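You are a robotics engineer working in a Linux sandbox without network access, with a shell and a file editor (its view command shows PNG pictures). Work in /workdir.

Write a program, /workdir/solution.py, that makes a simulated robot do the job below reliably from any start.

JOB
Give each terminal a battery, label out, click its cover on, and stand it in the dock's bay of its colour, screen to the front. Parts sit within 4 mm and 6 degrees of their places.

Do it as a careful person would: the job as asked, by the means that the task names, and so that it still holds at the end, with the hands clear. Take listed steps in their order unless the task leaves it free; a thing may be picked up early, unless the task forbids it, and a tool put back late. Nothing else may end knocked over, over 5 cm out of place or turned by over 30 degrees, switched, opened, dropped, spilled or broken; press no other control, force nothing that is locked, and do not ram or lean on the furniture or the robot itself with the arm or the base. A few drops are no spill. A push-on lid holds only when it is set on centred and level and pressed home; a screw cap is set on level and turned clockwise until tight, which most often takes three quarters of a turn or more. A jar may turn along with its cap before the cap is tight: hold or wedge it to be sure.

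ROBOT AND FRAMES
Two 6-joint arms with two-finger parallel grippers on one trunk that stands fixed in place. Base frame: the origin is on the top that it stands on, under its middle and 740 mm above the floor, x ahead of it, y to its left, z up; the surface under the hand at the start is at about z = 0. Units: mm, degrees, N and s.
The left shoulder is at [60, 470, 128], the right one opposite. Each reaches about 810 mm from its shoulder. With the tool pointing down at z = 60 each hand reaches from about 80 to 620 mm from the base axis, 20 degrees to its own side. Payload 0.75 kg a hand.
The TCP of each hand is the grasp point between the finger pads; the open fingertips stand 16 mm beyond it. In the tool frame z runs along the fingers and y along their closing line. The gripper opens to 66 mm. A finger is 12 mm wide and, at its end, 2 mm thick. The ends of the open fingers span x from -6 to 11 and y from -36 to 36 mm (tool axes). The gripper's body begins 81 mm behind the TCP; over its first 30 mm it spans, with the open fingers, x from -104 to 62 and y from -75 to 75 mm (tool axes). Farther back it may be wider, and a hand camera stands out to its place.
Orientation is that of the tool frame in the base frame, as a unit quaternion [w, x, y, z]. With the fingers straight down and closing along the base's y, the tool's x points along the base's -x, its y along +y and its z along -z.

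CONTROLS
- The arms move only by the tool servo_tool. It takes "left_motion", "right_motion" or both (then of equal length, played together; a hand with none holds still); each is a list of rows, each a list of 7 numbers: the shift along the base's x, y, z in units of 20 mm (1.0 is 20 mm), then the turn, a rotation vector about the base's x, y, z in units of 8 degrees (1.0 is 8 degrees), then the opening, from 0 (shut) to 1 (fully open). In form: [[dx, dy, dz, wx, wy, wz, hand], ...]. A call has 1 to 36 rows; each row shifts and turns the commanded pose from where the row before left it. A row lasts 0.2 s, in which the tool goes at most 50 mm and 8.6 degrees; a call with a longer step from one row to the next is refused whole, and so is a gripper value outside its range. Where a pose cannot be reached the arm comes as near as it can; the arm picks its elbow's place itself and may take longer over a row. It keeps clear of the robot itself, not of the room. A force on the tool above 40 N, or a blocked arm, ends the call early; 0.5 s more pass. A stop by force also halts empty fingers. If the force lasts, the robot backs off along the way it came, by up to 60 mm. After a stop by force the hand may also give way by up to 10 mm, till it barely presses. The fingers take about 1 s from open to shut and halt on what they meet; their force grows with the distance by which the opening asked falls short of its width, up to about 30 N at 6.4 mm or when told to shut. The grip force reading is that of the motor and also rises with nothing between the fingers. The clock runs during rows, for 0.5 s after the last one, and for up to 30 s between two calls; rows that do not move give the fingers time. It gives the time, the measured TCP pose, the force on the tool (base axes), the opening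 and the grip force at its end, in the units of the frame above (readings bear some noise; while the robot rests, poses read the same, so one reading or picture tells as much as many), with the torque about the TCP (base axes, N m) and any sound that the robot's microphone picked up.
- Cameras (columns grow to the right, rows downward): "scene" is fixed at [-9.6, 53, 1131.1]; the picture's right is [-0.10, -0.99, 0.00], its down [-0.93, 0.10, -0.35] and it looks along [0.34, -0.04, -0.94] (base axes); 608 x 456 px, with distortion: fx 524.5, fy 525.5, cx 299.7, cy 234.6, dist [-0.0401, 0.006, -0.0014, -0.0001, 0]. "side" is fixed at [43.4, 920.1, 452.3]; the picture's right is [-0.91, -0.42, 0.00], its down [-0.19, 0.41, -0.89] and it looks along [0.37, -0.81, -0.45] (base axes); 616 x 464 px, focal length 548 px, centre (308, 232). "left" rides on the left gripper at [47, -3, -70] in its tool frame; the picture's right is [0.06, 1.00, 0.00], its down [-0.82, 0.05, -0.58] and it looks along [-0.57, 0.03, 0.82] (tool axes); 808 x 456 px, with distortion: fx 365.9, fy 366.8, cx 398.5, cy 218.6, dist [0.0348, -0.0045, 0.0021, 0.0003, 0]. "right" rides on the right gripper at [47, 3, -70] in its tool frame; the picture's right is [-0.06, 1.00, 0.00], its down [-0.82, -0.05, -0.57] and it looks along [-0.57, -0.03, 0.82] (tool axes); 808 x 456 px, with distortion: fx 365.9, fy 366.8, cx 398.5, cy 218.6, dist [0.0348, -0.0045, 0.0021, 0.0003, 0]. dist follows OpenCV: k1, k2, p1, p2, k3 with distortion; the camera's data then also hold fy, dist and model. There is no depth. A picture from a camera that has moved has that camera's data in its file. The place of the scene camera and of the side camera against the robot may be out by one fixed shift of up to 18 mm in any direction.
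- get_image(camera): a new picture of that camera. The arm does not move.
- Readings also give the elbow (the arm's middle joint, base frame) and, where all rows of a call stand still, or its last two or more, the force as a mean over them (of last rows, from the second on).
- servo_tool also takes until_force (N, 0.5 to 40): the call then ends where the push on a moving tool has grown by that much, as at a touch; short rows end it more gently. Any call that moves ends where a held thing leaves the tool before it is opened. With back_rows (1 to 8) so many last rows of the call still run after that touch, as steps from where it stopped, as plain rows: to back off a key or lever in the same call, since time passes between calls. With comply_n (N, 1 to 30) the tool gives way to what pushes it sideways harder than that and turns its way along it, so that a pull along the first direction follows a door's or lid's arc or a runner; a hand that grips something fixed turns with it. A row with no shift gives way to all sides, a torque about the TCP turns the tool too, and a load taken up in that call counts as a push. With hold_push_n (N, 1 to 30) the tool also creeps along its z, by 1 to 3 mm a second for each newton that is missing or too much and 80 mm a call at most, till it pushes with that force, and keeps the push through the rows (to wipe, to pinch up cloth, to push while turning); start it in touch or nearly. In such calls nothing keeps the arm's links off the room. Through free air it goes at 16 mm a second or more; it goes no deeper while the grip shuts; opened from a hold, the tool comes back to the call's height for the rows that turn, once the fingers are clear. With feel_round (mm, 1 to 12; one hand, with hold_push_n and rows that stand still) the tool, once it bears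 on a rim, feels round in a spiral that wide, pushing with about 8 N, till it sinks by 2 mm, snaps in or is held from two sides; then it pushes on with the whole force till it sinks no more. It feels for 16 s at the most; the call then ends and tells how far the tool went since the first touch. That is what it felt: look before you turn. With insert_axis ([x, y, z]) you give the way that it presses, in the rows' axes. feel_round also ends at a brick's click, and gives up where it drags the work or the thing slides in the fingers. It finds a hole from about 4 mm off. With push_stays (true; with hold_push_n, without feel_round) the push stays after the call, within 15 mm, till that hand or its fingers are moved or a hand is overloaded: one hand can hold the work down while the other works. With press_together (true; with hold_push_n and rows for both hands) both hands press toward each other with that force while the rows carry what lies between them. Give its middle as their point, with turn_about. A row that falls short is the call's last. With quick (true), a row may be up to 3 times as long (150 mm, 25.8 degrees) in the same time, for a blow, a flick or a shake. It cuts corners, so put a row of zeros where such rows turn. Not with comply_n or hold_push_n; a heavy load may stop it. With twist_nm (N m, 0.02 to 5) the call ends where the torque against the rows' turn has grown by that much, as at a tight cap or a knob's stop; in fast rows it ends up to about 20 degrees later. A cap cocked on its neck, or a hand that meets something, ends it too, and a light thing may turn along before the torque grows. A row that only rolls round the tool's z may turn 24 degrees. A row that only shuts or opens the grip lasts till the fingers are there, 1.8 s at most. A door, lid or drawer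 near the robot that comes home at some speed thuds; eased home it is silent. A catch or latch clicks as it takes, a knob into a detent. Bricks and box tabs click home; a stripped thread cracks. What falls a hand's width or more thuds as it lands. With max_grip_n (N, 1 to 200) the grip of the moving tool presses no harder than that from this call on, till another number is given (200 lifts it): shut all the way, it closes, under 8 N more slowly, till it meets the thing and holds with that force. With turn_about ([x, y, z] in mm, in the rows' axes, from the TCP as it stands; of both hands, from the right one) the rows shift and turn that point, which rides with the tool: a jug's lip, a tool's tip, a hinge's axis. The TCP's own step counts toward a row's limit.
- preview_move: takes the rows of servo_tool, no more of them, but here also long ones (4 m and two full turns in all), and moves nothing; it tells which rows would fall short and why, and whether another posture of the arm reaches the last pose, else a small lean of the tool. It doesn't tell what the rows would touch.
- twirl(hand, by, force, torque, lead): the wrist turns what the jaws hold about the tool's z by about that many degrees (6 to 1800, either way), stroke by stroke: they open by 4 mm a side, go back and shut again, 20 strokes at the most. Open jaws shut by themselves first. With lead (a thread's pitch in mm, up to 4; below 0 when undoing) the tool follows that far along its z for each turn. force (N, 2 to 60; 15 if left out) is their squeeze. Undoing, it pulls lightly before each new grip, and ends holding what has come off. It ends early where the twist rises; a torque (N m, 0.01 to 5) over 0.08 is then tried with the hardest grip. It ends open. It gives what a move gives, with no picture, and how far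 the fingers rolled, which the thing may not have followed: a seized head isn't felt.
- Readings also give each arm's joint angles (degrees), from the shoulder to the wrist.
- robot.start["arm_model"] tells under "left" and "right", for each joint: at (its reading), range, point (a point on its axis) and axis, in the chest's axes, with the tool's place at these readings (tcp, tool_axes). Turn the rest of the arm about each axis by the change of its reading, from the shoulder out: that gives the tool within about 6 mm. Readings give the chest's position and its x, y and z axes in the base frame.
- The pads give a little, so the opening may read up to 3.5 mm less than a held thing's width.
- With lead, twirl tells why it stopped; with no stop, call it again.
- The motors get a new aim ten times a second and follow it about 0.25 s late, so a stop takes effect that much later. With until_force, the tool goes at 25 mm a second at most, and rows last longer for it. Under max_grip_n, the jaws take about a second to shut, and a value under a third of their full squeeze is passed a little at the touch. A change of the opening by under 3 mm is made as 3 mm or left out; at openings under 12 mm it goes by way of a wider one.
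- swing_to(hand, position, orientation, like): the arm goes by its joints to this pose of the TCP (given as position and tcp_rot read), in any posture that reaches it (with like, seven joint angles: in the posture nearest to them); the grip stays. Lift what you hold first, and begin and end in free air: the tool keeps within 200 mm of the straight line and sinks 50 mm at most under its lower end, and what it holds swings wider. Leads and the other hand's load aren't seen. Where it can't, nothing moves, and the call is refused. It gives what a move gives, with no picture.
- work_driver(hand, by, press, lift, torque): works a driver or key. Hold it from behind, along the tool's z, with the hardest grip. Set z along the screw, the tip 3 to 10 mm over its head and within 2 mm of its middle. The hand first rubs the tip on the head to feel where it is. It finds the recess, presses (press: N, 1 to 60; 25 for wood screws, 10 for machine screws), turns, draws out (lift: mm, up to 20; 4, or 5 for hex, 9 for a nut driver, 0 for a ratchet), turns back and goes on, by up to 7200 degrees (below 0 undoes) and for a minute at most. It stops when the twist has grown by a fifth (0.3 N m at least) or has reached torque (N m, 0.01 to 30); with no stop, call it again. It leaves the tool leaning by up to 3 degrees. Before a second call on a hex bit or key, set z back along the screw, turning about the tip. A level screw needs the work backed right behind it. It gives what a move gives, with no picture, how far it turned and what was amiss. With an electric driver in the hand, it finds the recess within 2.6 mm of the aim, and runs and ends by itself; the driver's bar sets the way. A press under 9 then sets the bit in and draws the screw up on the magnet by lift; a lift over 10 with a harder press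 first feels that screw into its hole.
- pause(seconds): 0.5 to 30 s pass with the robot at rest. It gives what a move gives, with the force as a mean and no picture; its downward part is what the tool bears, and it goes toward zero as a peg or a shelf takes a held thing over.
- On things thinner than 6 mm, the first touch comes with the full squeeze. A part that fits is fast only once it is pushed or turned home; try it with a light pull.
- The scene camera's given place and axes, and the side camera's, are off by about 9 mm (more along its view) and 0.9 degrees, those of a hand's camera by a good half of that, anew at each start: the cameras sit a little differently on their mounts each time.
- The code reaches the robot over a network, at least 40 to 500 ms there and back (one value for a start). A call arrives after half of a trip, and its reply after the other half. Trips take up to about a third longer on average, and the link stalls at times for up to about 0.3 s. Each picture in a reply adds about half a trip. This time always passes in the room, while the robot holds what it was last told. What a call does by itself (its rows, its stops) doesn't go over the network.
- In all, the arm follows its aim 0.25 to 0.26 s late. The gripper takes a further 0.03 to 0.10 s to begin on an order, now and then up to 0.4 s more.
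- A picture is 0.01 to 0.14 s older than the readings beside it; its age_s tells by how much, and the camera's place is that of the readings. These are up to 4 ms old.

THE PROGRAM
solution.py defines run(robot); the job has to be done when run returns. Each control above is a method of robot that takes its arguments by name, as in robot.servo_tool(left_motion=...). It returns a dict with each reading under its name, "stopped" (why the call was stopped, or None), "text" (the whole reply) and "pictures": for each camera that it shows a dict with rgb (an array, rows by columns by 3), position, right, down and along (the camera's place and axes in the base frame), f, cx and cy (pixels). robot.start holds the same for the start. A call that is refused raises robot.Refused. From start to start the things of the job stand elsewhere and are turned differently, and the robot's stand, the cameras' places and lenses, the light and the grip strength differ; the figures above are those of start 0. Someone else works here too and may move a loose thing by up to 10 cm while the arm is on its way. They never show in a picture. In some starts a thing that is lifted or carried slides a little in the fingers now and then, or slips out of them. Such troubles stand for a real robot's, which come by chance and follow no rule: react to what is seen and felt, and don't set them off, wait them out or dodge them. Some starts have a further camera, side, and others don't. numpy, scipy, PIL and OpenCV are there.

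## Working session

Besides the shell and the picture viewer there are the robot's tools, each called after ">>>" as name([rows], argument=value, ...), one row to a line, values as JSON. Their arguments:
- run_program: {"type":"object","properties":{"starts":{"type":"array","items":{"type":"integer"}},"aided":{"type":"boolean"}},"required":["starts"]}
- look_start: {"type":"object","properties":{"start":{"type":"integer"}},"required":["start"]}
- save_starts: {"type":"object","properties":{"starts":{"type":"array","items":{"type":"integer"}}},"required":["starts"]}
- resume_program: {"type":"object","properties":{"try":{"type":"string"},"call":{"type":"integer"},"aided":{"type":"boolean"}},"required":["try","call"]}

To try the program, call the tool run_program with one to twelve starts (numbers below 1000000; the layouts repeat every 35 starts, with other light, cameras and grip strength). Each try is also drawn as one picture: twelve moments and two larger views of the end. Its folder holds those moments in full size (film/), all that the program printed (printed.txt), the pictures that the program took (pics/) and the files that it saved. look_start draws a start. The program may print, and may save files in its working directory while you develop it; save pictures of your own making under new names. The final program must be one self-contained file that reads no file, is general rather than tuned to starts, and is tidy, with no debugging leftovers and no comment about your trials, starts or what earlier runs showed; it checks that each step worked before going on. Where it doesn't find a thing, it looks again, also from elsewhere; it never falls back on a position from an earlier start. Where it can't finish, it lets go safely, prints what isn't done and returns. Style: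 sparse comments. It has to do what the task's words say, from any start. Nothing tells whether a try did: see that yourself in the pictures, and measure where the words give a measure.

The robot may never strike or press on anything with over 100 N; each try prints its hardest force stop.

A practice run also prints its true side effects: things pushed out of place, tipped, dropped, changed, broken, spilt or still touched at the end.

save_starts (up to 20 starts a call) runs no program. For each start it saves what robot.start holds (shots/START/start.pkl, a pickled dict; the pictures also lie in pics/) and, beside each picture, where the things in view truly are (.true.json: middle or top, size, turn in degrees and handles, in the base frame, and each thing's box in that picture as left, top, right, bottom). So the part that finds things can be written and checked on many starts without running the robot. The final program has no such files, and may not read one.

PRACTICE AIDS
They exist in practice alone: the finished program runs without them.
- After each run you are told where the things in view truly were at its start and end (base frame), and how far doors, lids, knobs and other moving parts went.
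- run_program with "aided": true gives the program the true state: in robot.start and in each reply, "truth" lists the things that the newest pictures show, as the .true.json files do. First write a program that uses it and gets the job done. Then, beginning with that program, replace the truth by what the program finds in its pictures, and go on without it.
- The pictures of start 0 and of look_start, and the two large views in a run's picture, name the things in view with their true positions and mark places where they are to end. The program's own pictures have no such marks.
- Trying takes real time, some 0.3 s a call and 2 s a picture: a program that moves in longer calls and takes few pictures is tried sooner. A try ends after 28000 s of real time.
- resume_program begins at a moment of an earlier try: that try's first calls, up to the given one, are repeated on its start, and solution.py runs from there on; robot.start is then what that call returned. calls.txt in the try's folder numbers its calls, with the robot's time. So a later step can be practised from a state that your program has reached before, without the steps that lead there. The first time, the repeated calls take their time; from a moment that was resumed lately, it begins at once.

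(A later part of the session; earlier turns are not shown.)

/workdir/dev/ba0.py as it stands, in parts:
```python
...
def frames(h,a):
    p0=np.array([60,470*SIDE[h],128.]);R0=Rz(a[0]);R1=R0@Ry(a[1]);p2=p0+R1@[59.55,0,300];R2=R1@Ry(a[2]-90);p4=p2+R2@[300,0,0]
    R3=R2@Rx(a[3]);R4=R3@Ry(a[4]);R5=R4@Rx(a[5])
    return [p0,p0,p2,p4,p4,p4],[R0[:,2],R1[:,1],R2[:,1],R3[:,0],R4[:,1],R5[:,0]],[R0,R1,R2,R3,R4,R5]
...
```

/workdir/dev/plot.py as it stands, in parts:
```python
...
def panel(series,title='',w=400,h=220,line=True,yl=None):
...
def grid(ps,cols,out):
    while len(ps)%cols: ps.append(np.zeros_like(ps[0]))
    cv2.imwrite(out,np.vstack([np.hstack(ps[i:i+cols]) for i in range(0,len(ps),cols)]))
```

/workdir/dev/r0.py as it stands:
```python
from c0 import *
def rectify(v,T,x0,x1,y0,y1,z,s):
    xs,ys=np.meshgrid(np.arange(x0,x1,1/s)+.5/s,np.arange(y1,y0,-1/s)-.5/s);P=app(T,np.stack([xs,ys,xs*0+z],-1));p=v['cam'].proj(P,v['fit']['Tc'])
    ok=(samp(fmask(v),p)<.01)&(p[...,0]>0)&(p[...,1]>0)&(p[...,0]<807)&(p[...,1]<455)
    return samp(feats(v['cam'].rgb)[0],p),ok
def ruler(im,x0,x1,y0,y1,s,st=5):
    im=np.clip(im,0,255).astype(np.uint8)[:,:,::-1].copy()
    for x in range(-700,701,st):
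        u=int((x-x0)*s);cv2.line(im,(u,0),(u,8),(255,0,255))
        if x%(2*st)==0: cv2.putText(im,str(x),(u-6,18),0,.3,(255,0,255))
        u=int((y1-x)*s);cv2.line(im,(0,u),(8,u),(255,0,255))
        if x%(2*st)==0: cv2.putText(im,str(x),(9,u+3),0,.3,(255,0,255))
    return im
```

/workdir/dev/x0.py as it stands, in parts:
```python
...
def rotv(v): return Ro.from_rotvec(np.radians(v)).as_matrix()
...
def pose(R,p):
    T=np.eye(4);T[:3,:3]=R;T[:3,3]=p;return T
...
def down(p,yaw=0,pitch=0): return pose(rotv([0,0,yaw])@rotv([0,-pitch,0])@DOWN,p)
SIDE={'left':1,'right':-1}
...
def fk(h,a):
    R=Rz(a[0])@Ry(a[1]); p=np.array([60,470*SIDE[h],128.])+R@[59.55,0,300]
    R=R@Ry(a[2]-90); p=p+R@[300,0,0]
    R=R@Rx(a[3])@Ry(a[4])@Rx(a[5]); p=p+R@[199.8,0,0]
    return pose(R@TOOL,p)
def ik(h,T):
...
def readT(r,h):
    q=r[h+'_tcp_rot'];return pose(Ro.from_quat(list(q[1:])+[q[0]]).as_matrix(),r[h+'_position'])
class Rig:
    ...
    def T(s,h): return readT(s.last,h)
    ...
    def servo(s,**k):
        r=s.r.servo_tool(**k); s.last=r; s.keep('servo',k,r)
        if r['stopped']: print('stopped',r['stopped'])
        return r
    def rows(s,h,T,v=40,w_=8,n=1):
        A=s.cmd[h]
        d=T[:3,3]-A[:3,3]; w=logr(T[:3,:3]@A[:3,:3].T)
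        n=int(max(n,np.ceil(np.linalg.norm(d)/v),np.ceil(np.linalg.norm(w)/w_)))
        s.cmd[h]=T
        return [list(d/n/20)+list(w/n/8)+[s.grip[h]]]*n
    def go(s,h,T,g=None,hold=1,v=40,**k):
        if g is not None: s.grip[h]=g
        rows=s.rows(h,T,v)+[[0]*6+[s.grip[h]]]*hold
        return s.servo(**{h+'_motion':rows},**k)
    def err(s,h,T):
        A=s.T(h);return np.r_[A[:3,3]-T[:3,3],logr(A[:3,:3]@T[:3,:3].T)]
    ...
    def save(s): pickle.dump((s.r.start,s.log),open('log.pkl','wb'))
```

```bash
cd /workdir/dev
python3 - <<'E'
from ba0 import *
ps=[];D={}
for s in (0,3):
    st,log=pickle.load(open(f'/workdir/runs/006_start{s}/log.pkl','rb'))
    for h in('left','right'):
        C=np.array([ik(h,e[3][h]) for e in log]);M=np.array([ik(h,readT(e[2],h)) for e in log]);T=[]
        for e,a in zip(log,M):
            P,A,_=frames(h,a);r=e[2];F=np.array(r.get(h+'_mean force',r[h+'_contact_force']));N=np.array(r[h+'_torque']);p=np.array(r[h+'_position'])
            T.append([A[j]@(np.cross(p-P[j],F)/1000+N) for j in range(6)])
        D[s,h]=C,M,np.array(T)
for j in range(6): ps.append(panel([(T[:192,j],(M-C)[:192,j]) for C,M,T in D.values()],f'j{j} err vs tau small',line=False))
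for j in range(6): ps.append(panel([(T[192:,j],(M-C)[192:,j]) for C,M,T in D.values()],f'j{j} err vs tau big',line=False))
grid(ps,3,'/workdir/tmp/m0.png')
E
```

```text
(no output)
```

View /workdir/tmp/m0.png

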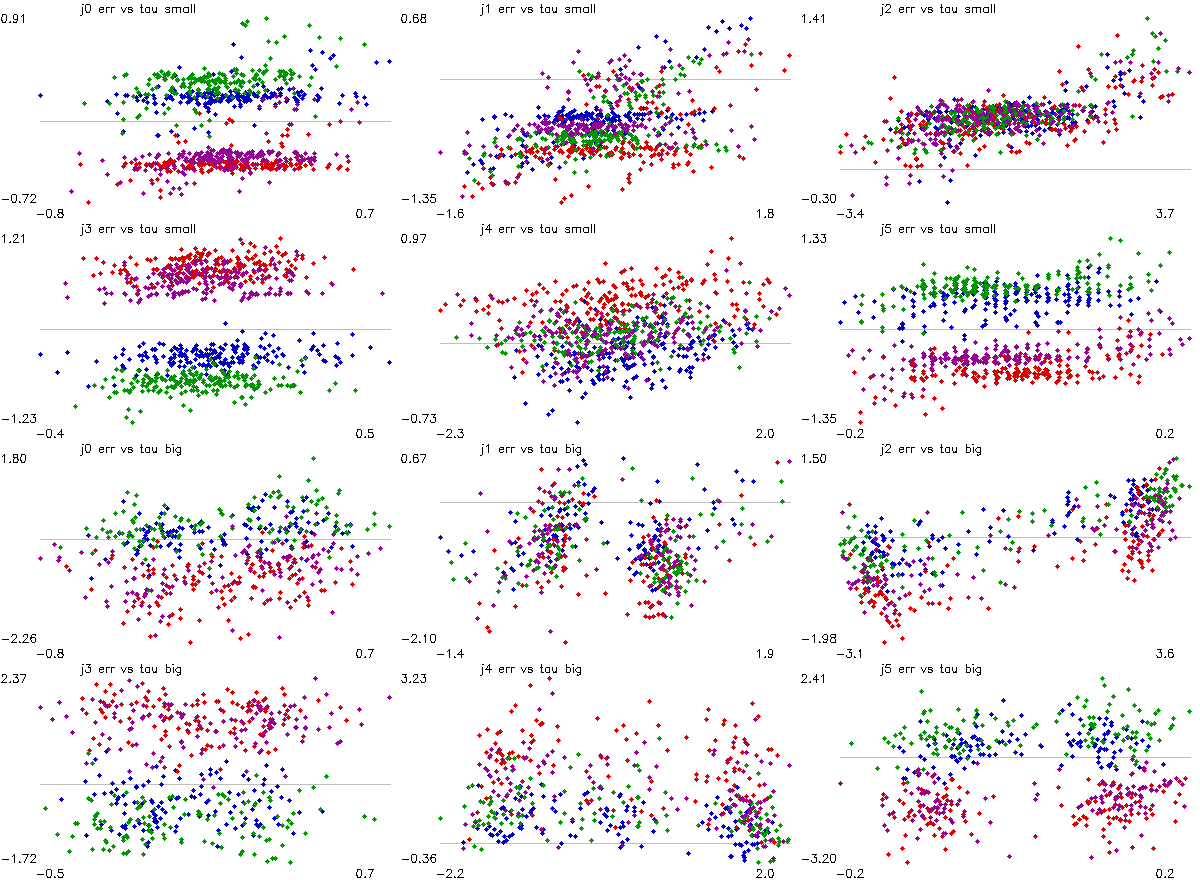

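```bash
cd /workdir; cat dev/x0.py > solution.py; cat >> solution.py <<'E'
def run(robot):
    g=Rig(robot); rng=np.random.default_rng(1); res={}
    D=np.array([.25,.5,.42,.08,.08,.12])
    def send(path,hold=0):
        g.servo(**{h+'_motion':sum([g.rows(h,T,45,8.5) for T in path[h]],[])+[[0]*6+[1]]*hold for h in SIDE})
    for trial in range(8):
      base={h:down([rng.uniform(220,380),SIDE[h]*rng.uniform(130,300),110],-SIDE[h]*rng.uniform(0,90)) for h in SIDE}
      for mode in ('plain','dither','fric','wrist'):
        up={h:pose(base[h][:3,:3],base[h][:3,3]+[rng.normal()*20,rng.normal()*20,50]) for h in SIDE}
        for h in SIDE: g.go(h,up[h])
        for h in SIDE: g.go(h,base[h])
        st={h:np.clip((ik(h,base[h])-ik(h,up[h]))/D,-1,1) for h in SIDE}
        E=[]
        for it in range(9):
            E.append([g.err(h,pose(base[h][:3,:3],base[h][:3,3]-[0,0,4*max(0,it-4)])) for h in SIDE])
            if it==8: break
            path={};m0={};dc={}
            for h in SIDE:
                T=pose(base[h][:3,:3],base[h][:3,3]-[0,0,4*max(0,it-3)])
                c=ik(h,g.cmd[h]);m=m0[h]=ik(h,g.T(h));e=ik(h,T)-m
                if mode=='plain': path[h]=[fk(h,c+e)]
                if mode=='dither': path[h]=[fk(h,c+e+D*k) for k in (1.8,-1.5,1.2,-.9,.6,-.3,0)]
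                if mode=='fric':
                    s=np.where(np.abs(e)>.1,np.sign(e),st[h]);dc[h]=np.where(np.abs(e)>.1,e,0)+D*(s-st[h]);path[h]=[fk(h,c+dc[h])]
                if mode=='wrist':
                    if it in(2,3):
                        A=g.T(h);w=A[:3,3]-199.8*A[:3,2];d=T[:3,3]-A[:3,3];R=rotv(np.degrees(np.cross(A[:3,2],d)/200))
                        e=ik(h,pose(R@A[:3,:3],w+199.8*R@A[:3,2]))-m
                    path[h]=[fk(h,c+e)]
            send(path)
            if mode=='fric':
                for h in SIDE: st[h]=np.clip(st[h]+(dc[h]-(ik(h,g.T(h))-m0[h]))/D,-1,1)
        res.setdefault(mode,[]).append(E)
    for m,E in res.items():
        E=np.array(E).transpose(1,0,2,3).reshape(9,-1,6)
        print(m,'xy',np.sqrt((E[...,:2]**2).sum(2).mean(1)),'z',np.sqrt((E[...,2]**2).mean(1)),'rot',np.sqrt((E[...,3:]**2).sum(2).mean(1)))
    g.save()
E
```

```text
(no output)
```

>>> run_program(starts=[2])

```text
start 2: the program ran to its end; ended at 503 s after 384 calls; force stops 0; side effects: none; picture: runs/009_start2/film.png
truly, at the start (base frame, mm): red terminal middle [214.0, 277.0, 11.0], turned 88.0 degrees; battery pack middle [231.0, -18.0, 9.0], turned 27.0 degrees; yellow terminal middle [349.0, 515.0, 11.0], turned -78.0 degrees; battery pack middle [193.0, -183.0, 9.0], turned 67.0 degrees; green terminal middle [316.0, 168.0, 11.0], turned 117.0 degrees; battery pack middle [176.0, -315.0, 9.0], turned 38.0 degrees; blue terminal middle [365.0, 406.0, 11.0], turned 109.0 degrees; battery pack middle [313.0, -118.0, 9.0], turned 140.0 degrees; battery cover middle [336.0, 26.0, 6.0], turned 32.0 degrees; battery cover middle [340.0, -211.0, 6.0], turned -69.0 degrees; battery cover middle [438.0, -237.0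, 6.0], turned -87.0 degrees; battery cover middle [379.0, -409.0, 6.0], turned -84.0 degrees; terminal leaflet middle [578.0, 380.0, 133.0], turned -87.0 degrees
truly, at the end (base frame, mm): red terminal middle [214.0, 277.0, 11.0], turned 88.0 degrees; battery pack middle [231.0, -18.0, 9.0], turned 27.0 degrees; yellow terminal middle [349.0, 515.0, 11.0], turned -78.0 degrees; battery pack middle [193.0, -183.0, 9.0], turned 67.0 degrees; green terminal middle [316.0, 168.0, 11.0], turned 117.0 degrees; battery pack middle [176.0, -315.0, 9.0], turned 38.0 degrees; blue terminal middle [365.0, 406.0, 11.0], turned 109.0 degrees; battery pack middle [313.0, -118.0, 9.0], turned 140.0 degrees; battery cover middle [336.0, 26.0, 6.0], turned 32.0 degrees; battery cover middle [340.0, -211.0, 6.0], turned -69.0 degrees; battery cover middle [438.0, -237.0, 6.0], turned -87.0 degrees; battery cover middle [379.0, -409.0, 6.0], turned -84.0 degrees; terminal leaflet middle [578.0, 380.0, 133.0], turned -87.0 degrees
plain xy [2.6 1.9 1.1 1.4 1.2 1.9 1.7 1.  0.9] z [5.9 0.9 1.3 1.5 1.1 2.2 2.4 1.1 0.6] rot [1.3 0.4 0.3 0.4 0.4 0.5 0.6 0.3 0.3]
dither xy [2.8 2.7 1.9 1.4 1.1 1.1 1.2 1.3 1.4] z [5.8 2.9 2.2 0.6 0.7 1.6 1.5 0.9 1. ] rot [1.3 0.5 0.5 0.3 0.3 0.4 0.4 0.3 0.3]
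fric xy [2.9 0.9 1.  0.8 0.8 1.  1.  0.9 1.1] z [6.2 0.9 1.3 0.8 0.9 1.  1.  1.3 1.2] rot [1.3 0.4 0.3 0.3 0.3 0.3 0.4 0.4 0.3]
wrist xy [2.5 1.4 1.3 1.1 0.8 1.3 1.6 1.2 0.8] z [7.3 0.7 1.4 1.8 2.  1.8 1.7 0.9 0.6] rot [1.2 0.6 0.3 0.4 0.5 0.4 0.4 0.4 0.3]
```

```bash
cd /workdir; ls; ls dev runs; wc -l dev/*.py
```

```text
dev
pics
runs
shots
solution.py
start0
tmp
dev:
ba0.py
ba1.py
c0.py
f0.py
fing.py
plot.py
r0.py
v0.py
x0.py
x1.py

runs:
002_start1
004_start0
005_start0
006_start0
006_start3
007_start0
007_start1
007_start7
008_start1
009_start2
   37 dev/ba0.py
   41 dev/ba1.py
   39 dev/c0.py
   65 dev/f0.py
   48 dev/fing.py
   19 dev/plot.py
   13 dev/r0.py
   28 dev/v0.py
   58 dev/x0.py
   18 dev/x1.py
  366 total
```

```bash
cd /workdir; cat dev/x0.py dev/x1.py dev/v0.py
```

```text
import numpy as np, time, pickle
from scipy.spatial.transform import Rotation as Ro
np.set_printoptions(precision=1,suppress=True,linewidth=200)
def rotv(v): return Ro.from_rotvec(np.radians(v)).as_matrix()
def logr(R): return np.degrees(Ro.from_matrix(R).as_rotvec())
def pose(R,p):
    T=np.eye(4);T[:3,:3]=R;T[:3,3]=p;return T
DOWN=np.diag([-1.,1,-1])
def down(p,yaw=0,pitch=0): return pose(rotv([0,0,yaw])@rotv([0,-pitch,0])@DOWN,p)
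SIDE={'left':1,'right':-1}
def Rx(a): return rotv([a,0,0])
def Ry(a): return rotv([0,a,0])
def Rz(a): return rotv([0,0,a])
TOOL=np.array([[0,0,1.],[0,1,0],[-1,0,0]])
def canon(h,q):
    s=-SIDE[h]; return np.array([s*q[0],q[1],q[3],s*q[4],q[5],s*q[6]])
def fk(h,a):
    R=Rz(a[0])@Ry(a[1]); p=np.array([60,470*SIDE[h],128.])+R@[59.55,0,300]
    R=R@Ry(a[2]-90); p=p+R@[300,0,0]
    R=R@Rx(a[3])@Ry(a[4])@Rx(a[5]); p=p+R@[199.8,0,0]
    return pose(R@TOOL,p)
def ik(h,T):
    w=T[:3,3]-199.8*T[:3,2]-[60,470*SIDE[h],128.]
    a0=np.degrees(np.arctan2(w[1],w[0])); r=np.hypot(w[0],w[1]); d=np.hypot(r,w[2]); L=np.hypot(59.55,300)
    if d>L+300: return None
    el=np.degrees(np.arctan2(w[2],r)); be=np.degrees(np.arccos((L*L+d*d-9e4)/(2*L*d))); ga=np.degrees(np.arccos((9e4+d*d-L*L)/(600*d)))
    a1=90-(el+be)-np.degrees(np.arctan2(59.55,300)); fore=-(el-ga); a2=fore+90-a1
    M=(Rz(a0)@Ry(fore)).T@T[:3,:3]@TOOL.T
    e=Ro.from_matrix(M).as_euler('XYX',degrees=True)
    return np.array([a0,a1,a2,*e])
def readT(r,h):
    q=r[h+'_tcp_rot'];return pose(Ro.from_quat(list(q[1:])+[q[0]]).as_matrix(),r[h+'_position'])
class Rig:
    def __init__(s,robot):
        s.r=robot; s.last=robot.start; s.log=[]; s.grip={'left':1,'right':1}
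        s.cmd={h:s.T(h) for h in('left','right')}
    def T(s,h): return readT(s.last,h)
    def keep(s,kind,arg,r):
        s.log.append((kind,arg,{k:v for k,v in r.items() if k!='text'},{h:s.cmd[h].copy() for h in s.cmd}))
    def servo(s,**k):
        r=s.r.servo_tool(**k); s.last=r; s.keep('servo',k,r)
        if r['stopped']: print('stopped',r['stopped'])
        return r
    def rows(s,h,T,v=40,w_=8,n=1):
        A=s.cmd[h]
        d=T[:3,3]-A[:3,3]; w=logr(T[:3,:3]@A[:3,:3].T)
        n=int(max(n,np.ceil(np.linalg.norm(d)/v),np.ceil(np.linalg.norm(w)/w_)))
        s.cmd[h]=T
        return [list(d/n/20)+list(w/n/8)+[s.grip[h]]]*n
    def go(s,h,T,g=None,hold=1,v=40,**k):
        if g is not None: s.grip[h]=g
        rows=s.rows(h,T,v)+[[0]*6+[s.grip[h]]]*hold
        return s.servo(**{h+'_motion':rows},**k)
    def err(s,h,T):
        A=s.T(h);return np.r_[A[:3,3]-T[:3,3],logr(A[:3,:3]@T[:3,:3].T)]
    def pic(s,c):
        r=s.r.get_image(camera=c); s.keep('pic',c,r); return r['pictures'][c]
    def save(s): pickle.dump((s.r.start,s.log),open('log.pkl','wb'))
OFF={'left':np.array([-1.31,-1.15,2.7,2.39,-3.1,1.86]),'right':np.array([0.04,0.42,0.3,0.22,-0.6,0.55])}
class R2(Rig):
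    def true(s,h): return fk(h,ik(h,s.T(h))+OFF[h])
    def jgo(s,h,T,fix=1):
        a0=ik(h,s.cmd[h]);a1=ik(h,T)-OFF[h];n=int(np.abs(a1-a0).max()/5)+2
        rows=[]
        for k in range(1,n+1): rows+=s.rows(h,fk(h,a0+(a1-a0)*k/n))
        rows+=[[0]*6+[s.grip[h]]]*2
        for i in range(0,len(rows),36): s.servo(**{h+'_motion':rows[i:i+36]})
        for k in range(fix): s.fix(h,T)
    def fix(s,h,T):
        e=ik(h,T)-ik(h,s.true(h)); s.go(h,fk(h,ik(h,s.cmd[h])+e))
    def line(s,h,T,fix=1,v=20,**k):
        r=s.go(h,fk(h,ik(h,T)-OFF[h]),v=v,**k)
        for k in range(fix): s.fix(h,T)
        return r
    def jaw(s,h,o,**k):
        s.grip[h]=o; r=s.servo(**{h+'_motion':[[0]*6+[o]]*3},**k); return r[h+'_finger_gap'],r[h+'_grip_force']
import cv2
from x0 import *
class Cam:
    def __init__(s,p):
        s.rgb=p['rgb'];s.h,s.w=s.rgb.shape[:2]
        R=np.array([p['right'],p['down'],p['along']],float).T
        u,_,v=np.linalg.svd(R); s.T=pose(u@v,p['position'])
        s.f=np.array([p['f'],p.get('fy',p['f'])]); s.c=np.array([p['cx'],p['cy']]); s.k=np.array(p.get('dist',np.zeros(5)),float)
    def pix(s,P):
        z=np.maximum(P[...,2],1e-3);x=P[...,0]/z;y=P[...,1]/z;r=np.minimum(x*x+y*y,3);k1,k2,p1,p2,k3=s.k
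        d=1+r*(k1+r*(k2+r*k3))
        return np.stack([x*d+2*p1*x*y+p2*(r+2*x*x),y*d+p1*(r+2*y*y)+2*p2*x*y],-1)*s.f+s.c
    def proj(s,P,T=None):
        T=s.T if T is None else T
        return s.pix((P-T[:3,3])@T[:3,:3])
def app(T,P): return np.asarray(P,float)@T[:3,:3].T+T[:3,3]
def inv(T): return pose(T[:3,:3].T,-T[:3,:3].T@T[:3,3])
def box(sz,z0=0):
    x,y,z=sz[0]/2,sz[1]/2,sz[2]
    V=np.array([[a*x,b*y,z0+c*z] for c in(0,1) for a,b in((-1,-1),(1,-1),(1,1),(-1,1))])
    return V,[(i,(i+1)%4) for i in range(4)]+[(4+i,4+(i+1)%4) for i in range(4)]+[(i,i+4) for i in range(4)]
def truthT(t): return pose(Rz(t['yaw']),[t['centre'][0],t['centre'][1],0])
def views(run):
    st,log=pickle.load(open(f'/workdir/runs/{run}/log.pkl','rb'));last=st;out=[]
    for e in log:
        if e[0]=='servo': last=e[2]
        elif e[1] in SIDE: out.append(dict(h=e[1],cam=Cam(e[2]['pictures'][e[1]]),read=last,truth=e[2].get('truth'),cmd=e[3][e[1]] if len(e)>3 else None))
    return out
```

```bash
cd /workdir; cat dev/f0.py dev/c0.py dev/fing.py; cat solution.py
```

```text
from v0 import *
def sig(x): return 1/(1+np.exp(-np.clip(x,-30,30)))
def feats(rgb):
    I=rgb.astype(np.float32)
    s=I[::4,::4].reshape(-1,3);v=s.max(1);m=(v>np.percentile(v,55))&(s.min(1)>0.68*v)&(v<250)
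    w=np.median(s[m],0); I=I*(150/w)
    B=cv2.GaussianBlur(I,(0,0),0.8);r,g,b=B[...,0],B[...,1],B[...,2];V=B.max(2)+12
    F={'red':(r-np.maximum(g,b)-0.6*np.abs(g-b))/V,'green':(g-np.maximum(r,b))/V*1.5,'blue':(b-np.maximum(r,g))/V*1.3,'yellow':(np.minimum(r*1.0,g*1.1)-b-0.5*np.abs(r*.85-g))/V}
    F={k:np.clip((f-0.1)/0.2,0,1) for k,f in F.items()}
    F['dark']=-np.log(V/150)/0.7
    return I,F
def samp(I,p):
    sh=p.shape[:-1];p=p.reshape(-1,p.shape[-2],2).astype(np.float32)
    return cv2.remap(I,p[...,0],p[...,1],cv2.INTER_LINEAR,borderMode=cv2.BORDER_REPLICATE).reshape(sh+I.shape[2:])
def boxedges(lo,hi,r,kind):
    lo=np.array(lo,float)+r;hi=np.array(hi,float)-r;E=[];e=np.eye(3)
    for a in range(3):
        b,c=(a+1)%3,(a+2)%3
        for sb in(-1,1):
            for sc in(-1,1):
                p=np.zeros(3);p[b]=hi[b] if sb>0 else lo[b];p[c]=hi[c] if sc>0 else lo[c];q=p.copy();p[a]=lo[a];q[a]=hi[a]
                E.append((p,q,sb*e[b],sc*e[c],sb*e[b]+sc*e[c],r,kind))
    return E
def rect(x0,x1,y0,y1,z,kind):
    P=np.array([[x0,y0,z],[x1,y0,z],[x1,y1,z],[x0,y1,z]],float);up=np.array([0,0,1.])
    return [(P[i],P[(i+1)%4],up,-up,np.cross(P[(i+1)%4]-P[i],up),0,kind) for i in range(4)]
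def hidden(C,P,T,lo,hi):
    c=app(inv(T),C);d=app(inv(T),P)-c;d[np.abs(d)<1e-9]=1e-9
    a,b=(lo-c)/d,(hi-c)/d;t0=np.minimum(a,b).max(1);t1=np.maximum(a,b).min(1)
    return (t0<t1)&(t0<1)&(t1>0)
def samples(cam,Tc,T,E,step=5):
    c=app(inv(T),Tc[:3,3]);M=inv(Tc)@T;out=[]
    for i,(p,q,n1,n2,o,r,kind) in enumerate(E):
        v=c-p
        if (n1@v>0)==(n2@v>0): continue
        if n1@n2<-.5 and n1@v<0.15*np.linalg.norm(v): continue
        e=app(M,[p,q])
        if e[:,2].min()<25: continue
        L=np.linalg.norm(np.diff(cam.pix(e),axis=0))
        if L<7: continue
        n=int(min(40,max(1,(L-5)//step)));t=(2.5+(np.arange(n)+.5)/n*(L-5))/L
        d=(q-p)/np.linalg.norm(q-p);m=np.cross(d,v);m/=np.linalg.norm(m);m*=np.sign(m@o)
        out+=[(p+(q-p)*u+m*r,d,m,kind,i) for u in t]
    if not out: return None
    return [np.array(x) for x in zip(*out)]
def measure(cam,I,F,mask,Tc,T,S,R):
    X,D,Mo,kind,idx=S;M=inv(Tc)@T
    p=cam.pix(app(M,X));d=cam.pix(app(M,X+D*.1))-p;n=np.c_[d[:,1],-d[:,0]];n/=np.linalg.norm(n,axis=1)[:,None]
    n*=np.sign(((cam.pix(app(M,X+Mo*.1))-p)*n).sum(1))[:,None]
    t=np.arange(-R-4,R+4.1);Q=p[:,None]+t[None,:,None]*n[:,None]
    C=np.zeros(Q.shape[:2],np.float32)
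    for k in set(kind): C[kind==k]=samp(F[k.lstrip('-')],Q[kind==k])*(-1 if k[0]=='-' else 1)
    bad=(samp(mask,Q)>0.01)|(Q[...,0]<1)|(Q[...,1]<1)|(Q[...,0]>cam.w-2)|(Q[...,1]>cam.h-2)
    s=np.clip(C[:,2:-6]-C[:,6:-2],0,1.2)*~(bad[:,2:-6]|bad[:,6:-2]|bad[:,4:-4])
    j=(s*(1-0.4*(t[4:-4]/(R+1))**2)).argmax(1);i=np.arange(len(j));sc=s[i,j]
    P=samp(I,Q);u=(P[i,j+2]-P[i,j+6]);G=np.maximum(((P[:,:-1]-P[:,1:])*u[:,None]).sum(2),0)
    w=G[i[:,None],j[:,None]+np.arange(2,6)]**2+1e-6
    off=(w*(t[j+4][:,None]+np.arange(-1.5,2))).sum(1)/w.sum(1)
    seen=~bad[:,R+2:R+7].any(1)
    return p+n*off[:,None],n,sc,seen,off
def twist(x,c):
    R=rotv(x[3:]);return pose(R,x[:3]+c-R@c)
def hat_jac(cam,Tc,W,n):
    p=cam.proj(W,Tc);g=np.stack([((cam.proj(W+e*.01,Tc)-p)*n).sum(1)/.01 for e in np.eye(3)],1)
    return p,g
from f0 import *
from plot import *
def fmask(v):
    m=np.zeros((456,808),np.float32)
    cv2.fillPoly(m,[np.array([[0,220],[250,130],[305,130],[305,200],[210,456],[0,456]]),np.array([[808,220],[545,130],[490,130],[490,200],[590,456],[808,456]])],1);return m
def model(t):
    n=t['name']
    if n=='battery cover': return boxedges([-23.2,-33.3,0],[23.2,33.3,12],0.5,'dark')
    if n.endswith(' terminal'): return boxedges([-28,-68,0],[28,68,21],1.5,n.split()[0])
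def fitcam(v,things,Tc,sched=(20,14,10,6,4,3,3),sig0=(10,10,10,3,3,3)):
    cam=v['cam'];I,F=feats(cam.rgb);mask=fmask(v);x=np.zeros(6);T0=Tc;Pr=np.diag(1/np.array(sig0,float)**2)
    for R in sched:
        obs=[]
        for k,(T,E,lo,hi) in enumerate(things):
            if E is None or np.linalg.norm(T[:3,3]-Tc[:3,3])>650: continue
            S=samples(cam,Tc,T,E)
            if S is None: continue
            q,n,sc,seen,off=measure(cam,I,F,mask,Tc,T,S,R);W=app(T,S[0]);ok=(sc>.35)&seen
            if R<8:
              for k2,(T2,_,l,h) in enumerate(things):
                if k2!=k: ok&=~hidden(Tc[:3,3],W,T2,l-1,h+1)
            obs.append((W[ok],q[ok],n[ok],np.full(ok.sum(),k),S[0][ok],S[4][ok],S[2][ok]))
        if not obs: return None
        W,q,n,K,X,ID,MO=[np.concatenate(a) for a in zip(*obs)]
        if len(W)<20: return None
        for it in range(4):
            p,g=hat_jac(cam,Tc,W,n);r=((q-p)*n).sum(1);J=-np.c_[g,np.cross(W-Tc[:3,3],g)*np.pi/180]
            c=max(1.,R*0.5*0.7**it);w=1/(1+(r/c)**2)**2/(c*c*4)
            H=J.T@(J*w[:,None]);dx=np.linalg.solve(H+Pr,J.T@(w*r)-Pr@x);x+=dx;Tc=twist(dx,Tc[:3,3])@Tc
    return dict(Tc=Tc,K=K,X=X,q=q,n=n,r=r,H=H,ID=ID,MO=MO)
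def things_of(v): return [(truthT(t),model(t),-np.array([t['size'][0]/2,t['size'][1]/2,0]),np.array([t['size'][0]/2,t['size'][1]/2,t['size'][2]])) for t in v['truth'][:12]]
if __name__=='__main__':
  for run in sys.argv[1:] if (sys:=__import__('sys')) else 0:
    V=views(run)
    for v in V:
        f=v['fit']=fitcam(v,things_of(v),v['cam'].T)
        if f: 
            E=f['Tc']@inv(v['cam'].T);print(v['h'][0],len(f['r']),'%.2f %.2f'%(np.median(np.abs(f['r'])),np.mean(np.abs(f['r'])<1.5)),f['Tc'][:3,3]-v['cam'].T[:3,3],logr(E[:3,:3]),np.sqrt(np.diag(np.linalg.inv(f['H']+np.eye(6)*1e-6)))[[0,3]])
    pickle.dump(V,open(f'/workdir/tmp/{run}.pkl','wb'))
from r0 import *
from scipy.optimize import least_squares
np.set_printoptions(precision=2)
MT={h:pose(Ro.from_euler('ZYX',[90-3.45*SIDE[h],0,-35.11],degrees=True).as_matrix(),[47.2,-2.9*SIDE[h],-69.5]) for h in SIDE}
V=views('008_start1')[:6];cam=V[0]['cam']
Tc=pose(rotv([-.07,-.48,0]),[-.83,3.15,-1.5])@MT['right']
def tri(a,b):
    return least_squares(lambda p:np.r_[cam.proj(p*[1,-1,1],Tc)-a,cam.proj(p,Tc)-b],[0,33,16]).x
print(tri((256,155),(519.5,139.5)),tri((266,189),(514,175)),tri((250.5,155),(526,139.5)))
D=[(v['cam'],'right',v['read']['right_finger_gap'],0) for v in V[:5]]
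for s in range(35):
    d=pickle.load(open(f'/workdir/shots/{s}/start.pkl','rb'))
    for h in SIDE:
        if not(s==1 and h=='right'): D.append((Cam(d['pictures'][h]),h,d[h+'_finger_gap'],len(D)-4))
def edges(m,gap):
    P1,P0,P2,P3,P4=np.r_[m[0],m[1],15],np.r_[m[2],m[3],-25],m[4:7],m[7:10],np.r_[m[10],m[11],-30]
    E=[]
    for s in(1,-1):
        f=lambda p:(p+[0,gap/2,0])*[1,s,1]
        for a,b,o in((P1,P0,[1,0,1]),(P2,P3,[0,-s,1]),(P3,P4,[-1,-s,0])): E.append((f(a),f(b),np.array(o,float)))
    return E
m=np.array([6,2,12,14,6,0,16,-6,0,16,-22,0.]);he=np.zeros((len(D)-4,6));he[0]=[-.83,3.15,-1.5,-.07,-.48,0]
FE=[feats(d[0].rgb) for d in D]
def camT(h,e): return pose(rotv(e[3:]),e[:3])@MT[h]
def pts(m,gap):
    E=edges(m,gap);N=[14,6,14]*2
    return [np.concatenate(a) for a in zip(*[(a+(b-a)*((np.arange(n)+1)/(n+1))[:,None],np.tile((b-a)/np.linalg.norm(b-a),(n,1)),np.tile(o,(n,1))) for (a,b,o),n in zip(E,N)])]
for stage,R in enumerate((40,25,15,25,15,8,4,3,3)):
    idx=range(5) if stage<3 else range(len(D))
    n_=12+he.size;H=np.zeros((n_,n_));b=np.zeros(n_);rr=[]
    obs={}
    for i in idx:
        cam,h,gap,k=D[i];X,Dr,Mo=pts(m,gap);I,F=FE[i]
        obs[i]=measure(cam,I,F,np.zeros((456,808),np.float32),camT(h,he[k]),np.eye(4),(X,Dr,Mo,np.array(['dark']*len(X)),None),R)
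    for it in range(3):
      H=np.zeros((n_,n_));b=np.zeros(n_);rr=[]
      for i in idx:
        cam,h,gap,k=D[i];q,n,sc,seen,off=obs[i];ok=(sc>.5)&seen
        f=lambda m,e:((cam.proj(pts(m,gap)[0],camT(h,e))-q)*n).sum(1)[ok]
        r=f(m,he[k]);J=np.zeros((len(r),n_))
        for j in range(12): J[:,j]=(f(m+np.eye(12)[j]*.01,he[k])-r)/.01
        for j in range(6): J[:,12+6*k+j]=(f(m,he[k]+np.eye(6)[j]*.01)-r)/.01
        c=max(.7,R*.5*.6**it);w=1/(1+(r/c)**2)**2/c**2;H+=J.T@(J*w[:,None]);b-=J.T@(w*r);rr.append(np.median(np.abs(r)) if len(r) else 0)
      pr=np.r_[np.ones(12)/25,np.tile([1/9]*3+[1/.09]*3,len(he))]
      if stage<3: pr[12:]=1e6
      x=np.r_[m,he.ravel()];dx=np.linalg.solve(H+np.diag(pr),b-(pr*np.r_[np.zeros(12),he.ravel()] if stage>=3 else 0));m=m+dx[:12];he=he+dx[12:].reshape(-1,6)
    print(R,np.percentile(rr,[50,90,100]),m)
print(he[0],he.mean(0),he.std(0),np.percentile(np.linalg.norm(he[:,:3],axis=1),[0,25,50,75,100]))
import numpy as np, time, pickle
from scipy.spatial.transform import Rotation as Ro
np.set_printoptions(precision=1,suppress=True,linewidth=200)
def rotv(v): return Ro.from_rotvec(np.radians(v)).as_matrix()
def logr(R): return np.degrees(Ro.from_matrix(R).as_rotvec())
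def pose(R,p):
    T=np.eye(4);T[:3,:3]=R;T[:3,3]=p;return T
DOWN=np.diag([-1.,1,-1])
def down(p,yaw=0,pitch=0): return pose(rotv([0,0,yaw])@rotv([0,-pitch,0])@DOWN,p)
SIDE={'left':1,'right':-1}
def Rx(a): return rotv([a,0,0])
def Ry(a): return rotv([0,a,0])
def Rz(a): return rotv([0,0,a])
TOOL=np.array([[0,0,1.],[0,1,0],[-1,0,0]])
def canon(h,q):
    s=-SIDE[h]; return np.array([s*q[0],q[1],q[3],s*q[4],q[5],s*q[6]])
def fk(h,a):
    R=Rz(a[0])@Ry(a[1]); p=np.array([60,470*SIDE[h],128.])+R@[59.55,0,300]
    R=R@Ry(a[2]-90); p=p+R@[300,0,0]
    R=R@Rx(a[3])@Ry(a[4])@Rx(a[5]); p=p+R@[199.8,0,0]
    return pose(R@TOOL,p)
def ik(h,T):
    w=T[:3,3]-199.8*T[:3,2]-[60,470*SIDE[h],128.]
    a0=np.degrees(np.arctan2(w[1],w[0])); r=np.hypot(w[0],w[1]); d=np.hypot(r,w[2]); L=np.hypot(59.55,300)
    if d>L+300: return None
    el=np.degrees(np.arctan2(w[2],r)); be=np.degrees(np.arccos((L*L+d*d-9e4)/(2*L*d))); ga=np.degrees(np.arccos((9e4+d*d-L*L)/(600*d)))
    a1=90-(el+be)-np.degrees(np.arctan2(59.55,300)); fore=-(el-ga); a2=fore+90-a1
    M=(Rz(a0)@Ry(fore)).T@T[:3,:3]@TOOL.T
    e=Ro.from_matrix(M).as_euler('XYX',degrees=True)
    return np.array([a0,a1,a2,*e])
def readT(r,h):
    q=r[h+'_tcp_rot'];return pose(Ro.from_quat(list(q[1:])+[q[0]]).as_matrix(),r[h+'_position'])
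class Rig:
    def __init__(s,robot):
        s.r=robot; s.last=robot.start; s.log=[]; s.grip={'left':1,'right':1}
        s.cmd={h:s.T(h) for h in('left','right')}
    def T(s,h): return readT(s.last,h)
    def keep(s,kind,arg,r):
        s.log.append((kind,arg,{k:v for k,v in r.items() if k!='text'},{h:s.cmd[h].copy() for h in s.cmd}))
    def servo(s,**k):
        r=s.r.servo_tool(**k); s.last=r; s.keep('servo',k,r)
        if r['stopped']: print('stopped',r['stopped'])
        return r
    def rows(s,h,T,v=40,w_=8,n=1):
        A=s.cmd[h]
        d=T[:3,3]-A[:3,3]; w=logr(T[:3,:3]@A[:3,:3].T)
        n=int(max(n,np.ceil(np.linalg.norm(d)/v),np.ceil(np.linalg.norm(w)/w_)))
        s.cmd[h]=T
        return [list(d/n/20)+list(w/n/8)+[s.grip[h]]]*n
    def go(s,h,T,g=None,hold=1,v=40,**k):
        if g is not None: s.grip[h]=g
        rows=s.rows(h,T,v)+[[0]*6+[s.grip[h]]]*hold
        return s.servo(**{h+'_motion':rows},**k)
    def err(s,h,T):
        A=s.T(h);return np.r_[A[:3,3]-T[:3,3],logr(A[:3,:3]@T[:3,:3].T)]
    def pic(s,c):
        r=s.r.get_image(camera=c); s.keep('pic',c,r); return r['pictures'][c]
    def save(s): pickle.dump((s.r.start,s.log),open('log.pkl','wb'))
def run(robot):
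    g=Rig(robot); rng=np.random.default_rng(1); res={}
    D=np.array([.25,.5,.42,.08,.08,.12])
    def send(path,hold=0):
        g.servo(**{h+'_motion':sum([g.rows(h,T,45,8.5) for T in path[h]],[])+[[0]*6+[1]]*hold for h in SIDE})
    for trial in range(8):
      base={h:down([rng.uniform(220,380),SIDE[h]*rng.uniform(130,300),110],-SIDE[h]*rng.uniform(0,90)) for h in SIDE}
      for mode in ('plain','dither','fric','wrist'):
        up={h:pose(base[h][:3,:3],base[h][:3,3]+[rng.normal()*20,rng.normal()*20,50]) for h in SIDE}
        for h in SIDE: g.go(h,up[h])
        for h in SIDE: g.go(h,base[h])
        st={h:np.clip((ik(h,base[h])-ik(h,up[h]))/D,-1,1) for h in SIDE}
        E=[]
        for it in range(9):
            E.append([g.err(h,pose(base[h][:3,:3],base[h][:3,3]-[0,0,4*max(0,it-4)])) for h in SIDE])
            if it==8: break
            path={};m0={};dc={}
            for h in SIDE:
                T=pose(base[h][:3,:3],base[h][:3,3]-[0,0,4*max(0,it-3)])
                c=ik(h,g.cmd[h]);m=m0[h]=ik(h,g.T(h));e=ik(h,T)-m
                if mode=='plain': path[h]=[fk(h,c+e)]
                if mode=='dither': path[h]=[fk(h,c+e+D*k) for k in (1.8,-1.5,1.2,-.9,.6,-.3,0)]
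                if mode=='fric':
                    s=np.where(np.abs(e)>.1,np.sign(e),st[h]);dc[h]=np.where(np.abs(e)>.1,e,0)+D*(s-st[h]);path[h]=[fk(h,c+dc[h])]
                if mode=='wrist':
                    if it in(2,3):
                        A=g.T(h);w=A[:3,3]-199.8*A[:3,2];d=T[:3,3]-A[:3,3];R=rotv(np.degrees(np.cross(A[:3,2],d)/200))
                        e=ik(h,pose(R@A[:3,:3],w+199.8*R@A[:3,2]))-m
                    path[h]=[fk(h,c+e)]
            send(path)
            if mode=='fric':
                for h in SIDE: st[h]=np.clip(st[h]+(dc[h]-(ik(h,g.T(h))-m0[h]))/D,-1,1)
        res.setdefault(mode,[]).append(E)
    for m,E in res.items():
        E=np.array(E).transpose(1,0,2,3).reshape(9,-1,6)
        print(m,'xy',np.sqrt((E[...,:2]**2).sum(2).mean(1)),'z',np.sqrt((E[...,2]**2).mean(1)),'rot',np.sqrt((E[...,3:]**2).sum(2).mean(1)))
    g.save()
```

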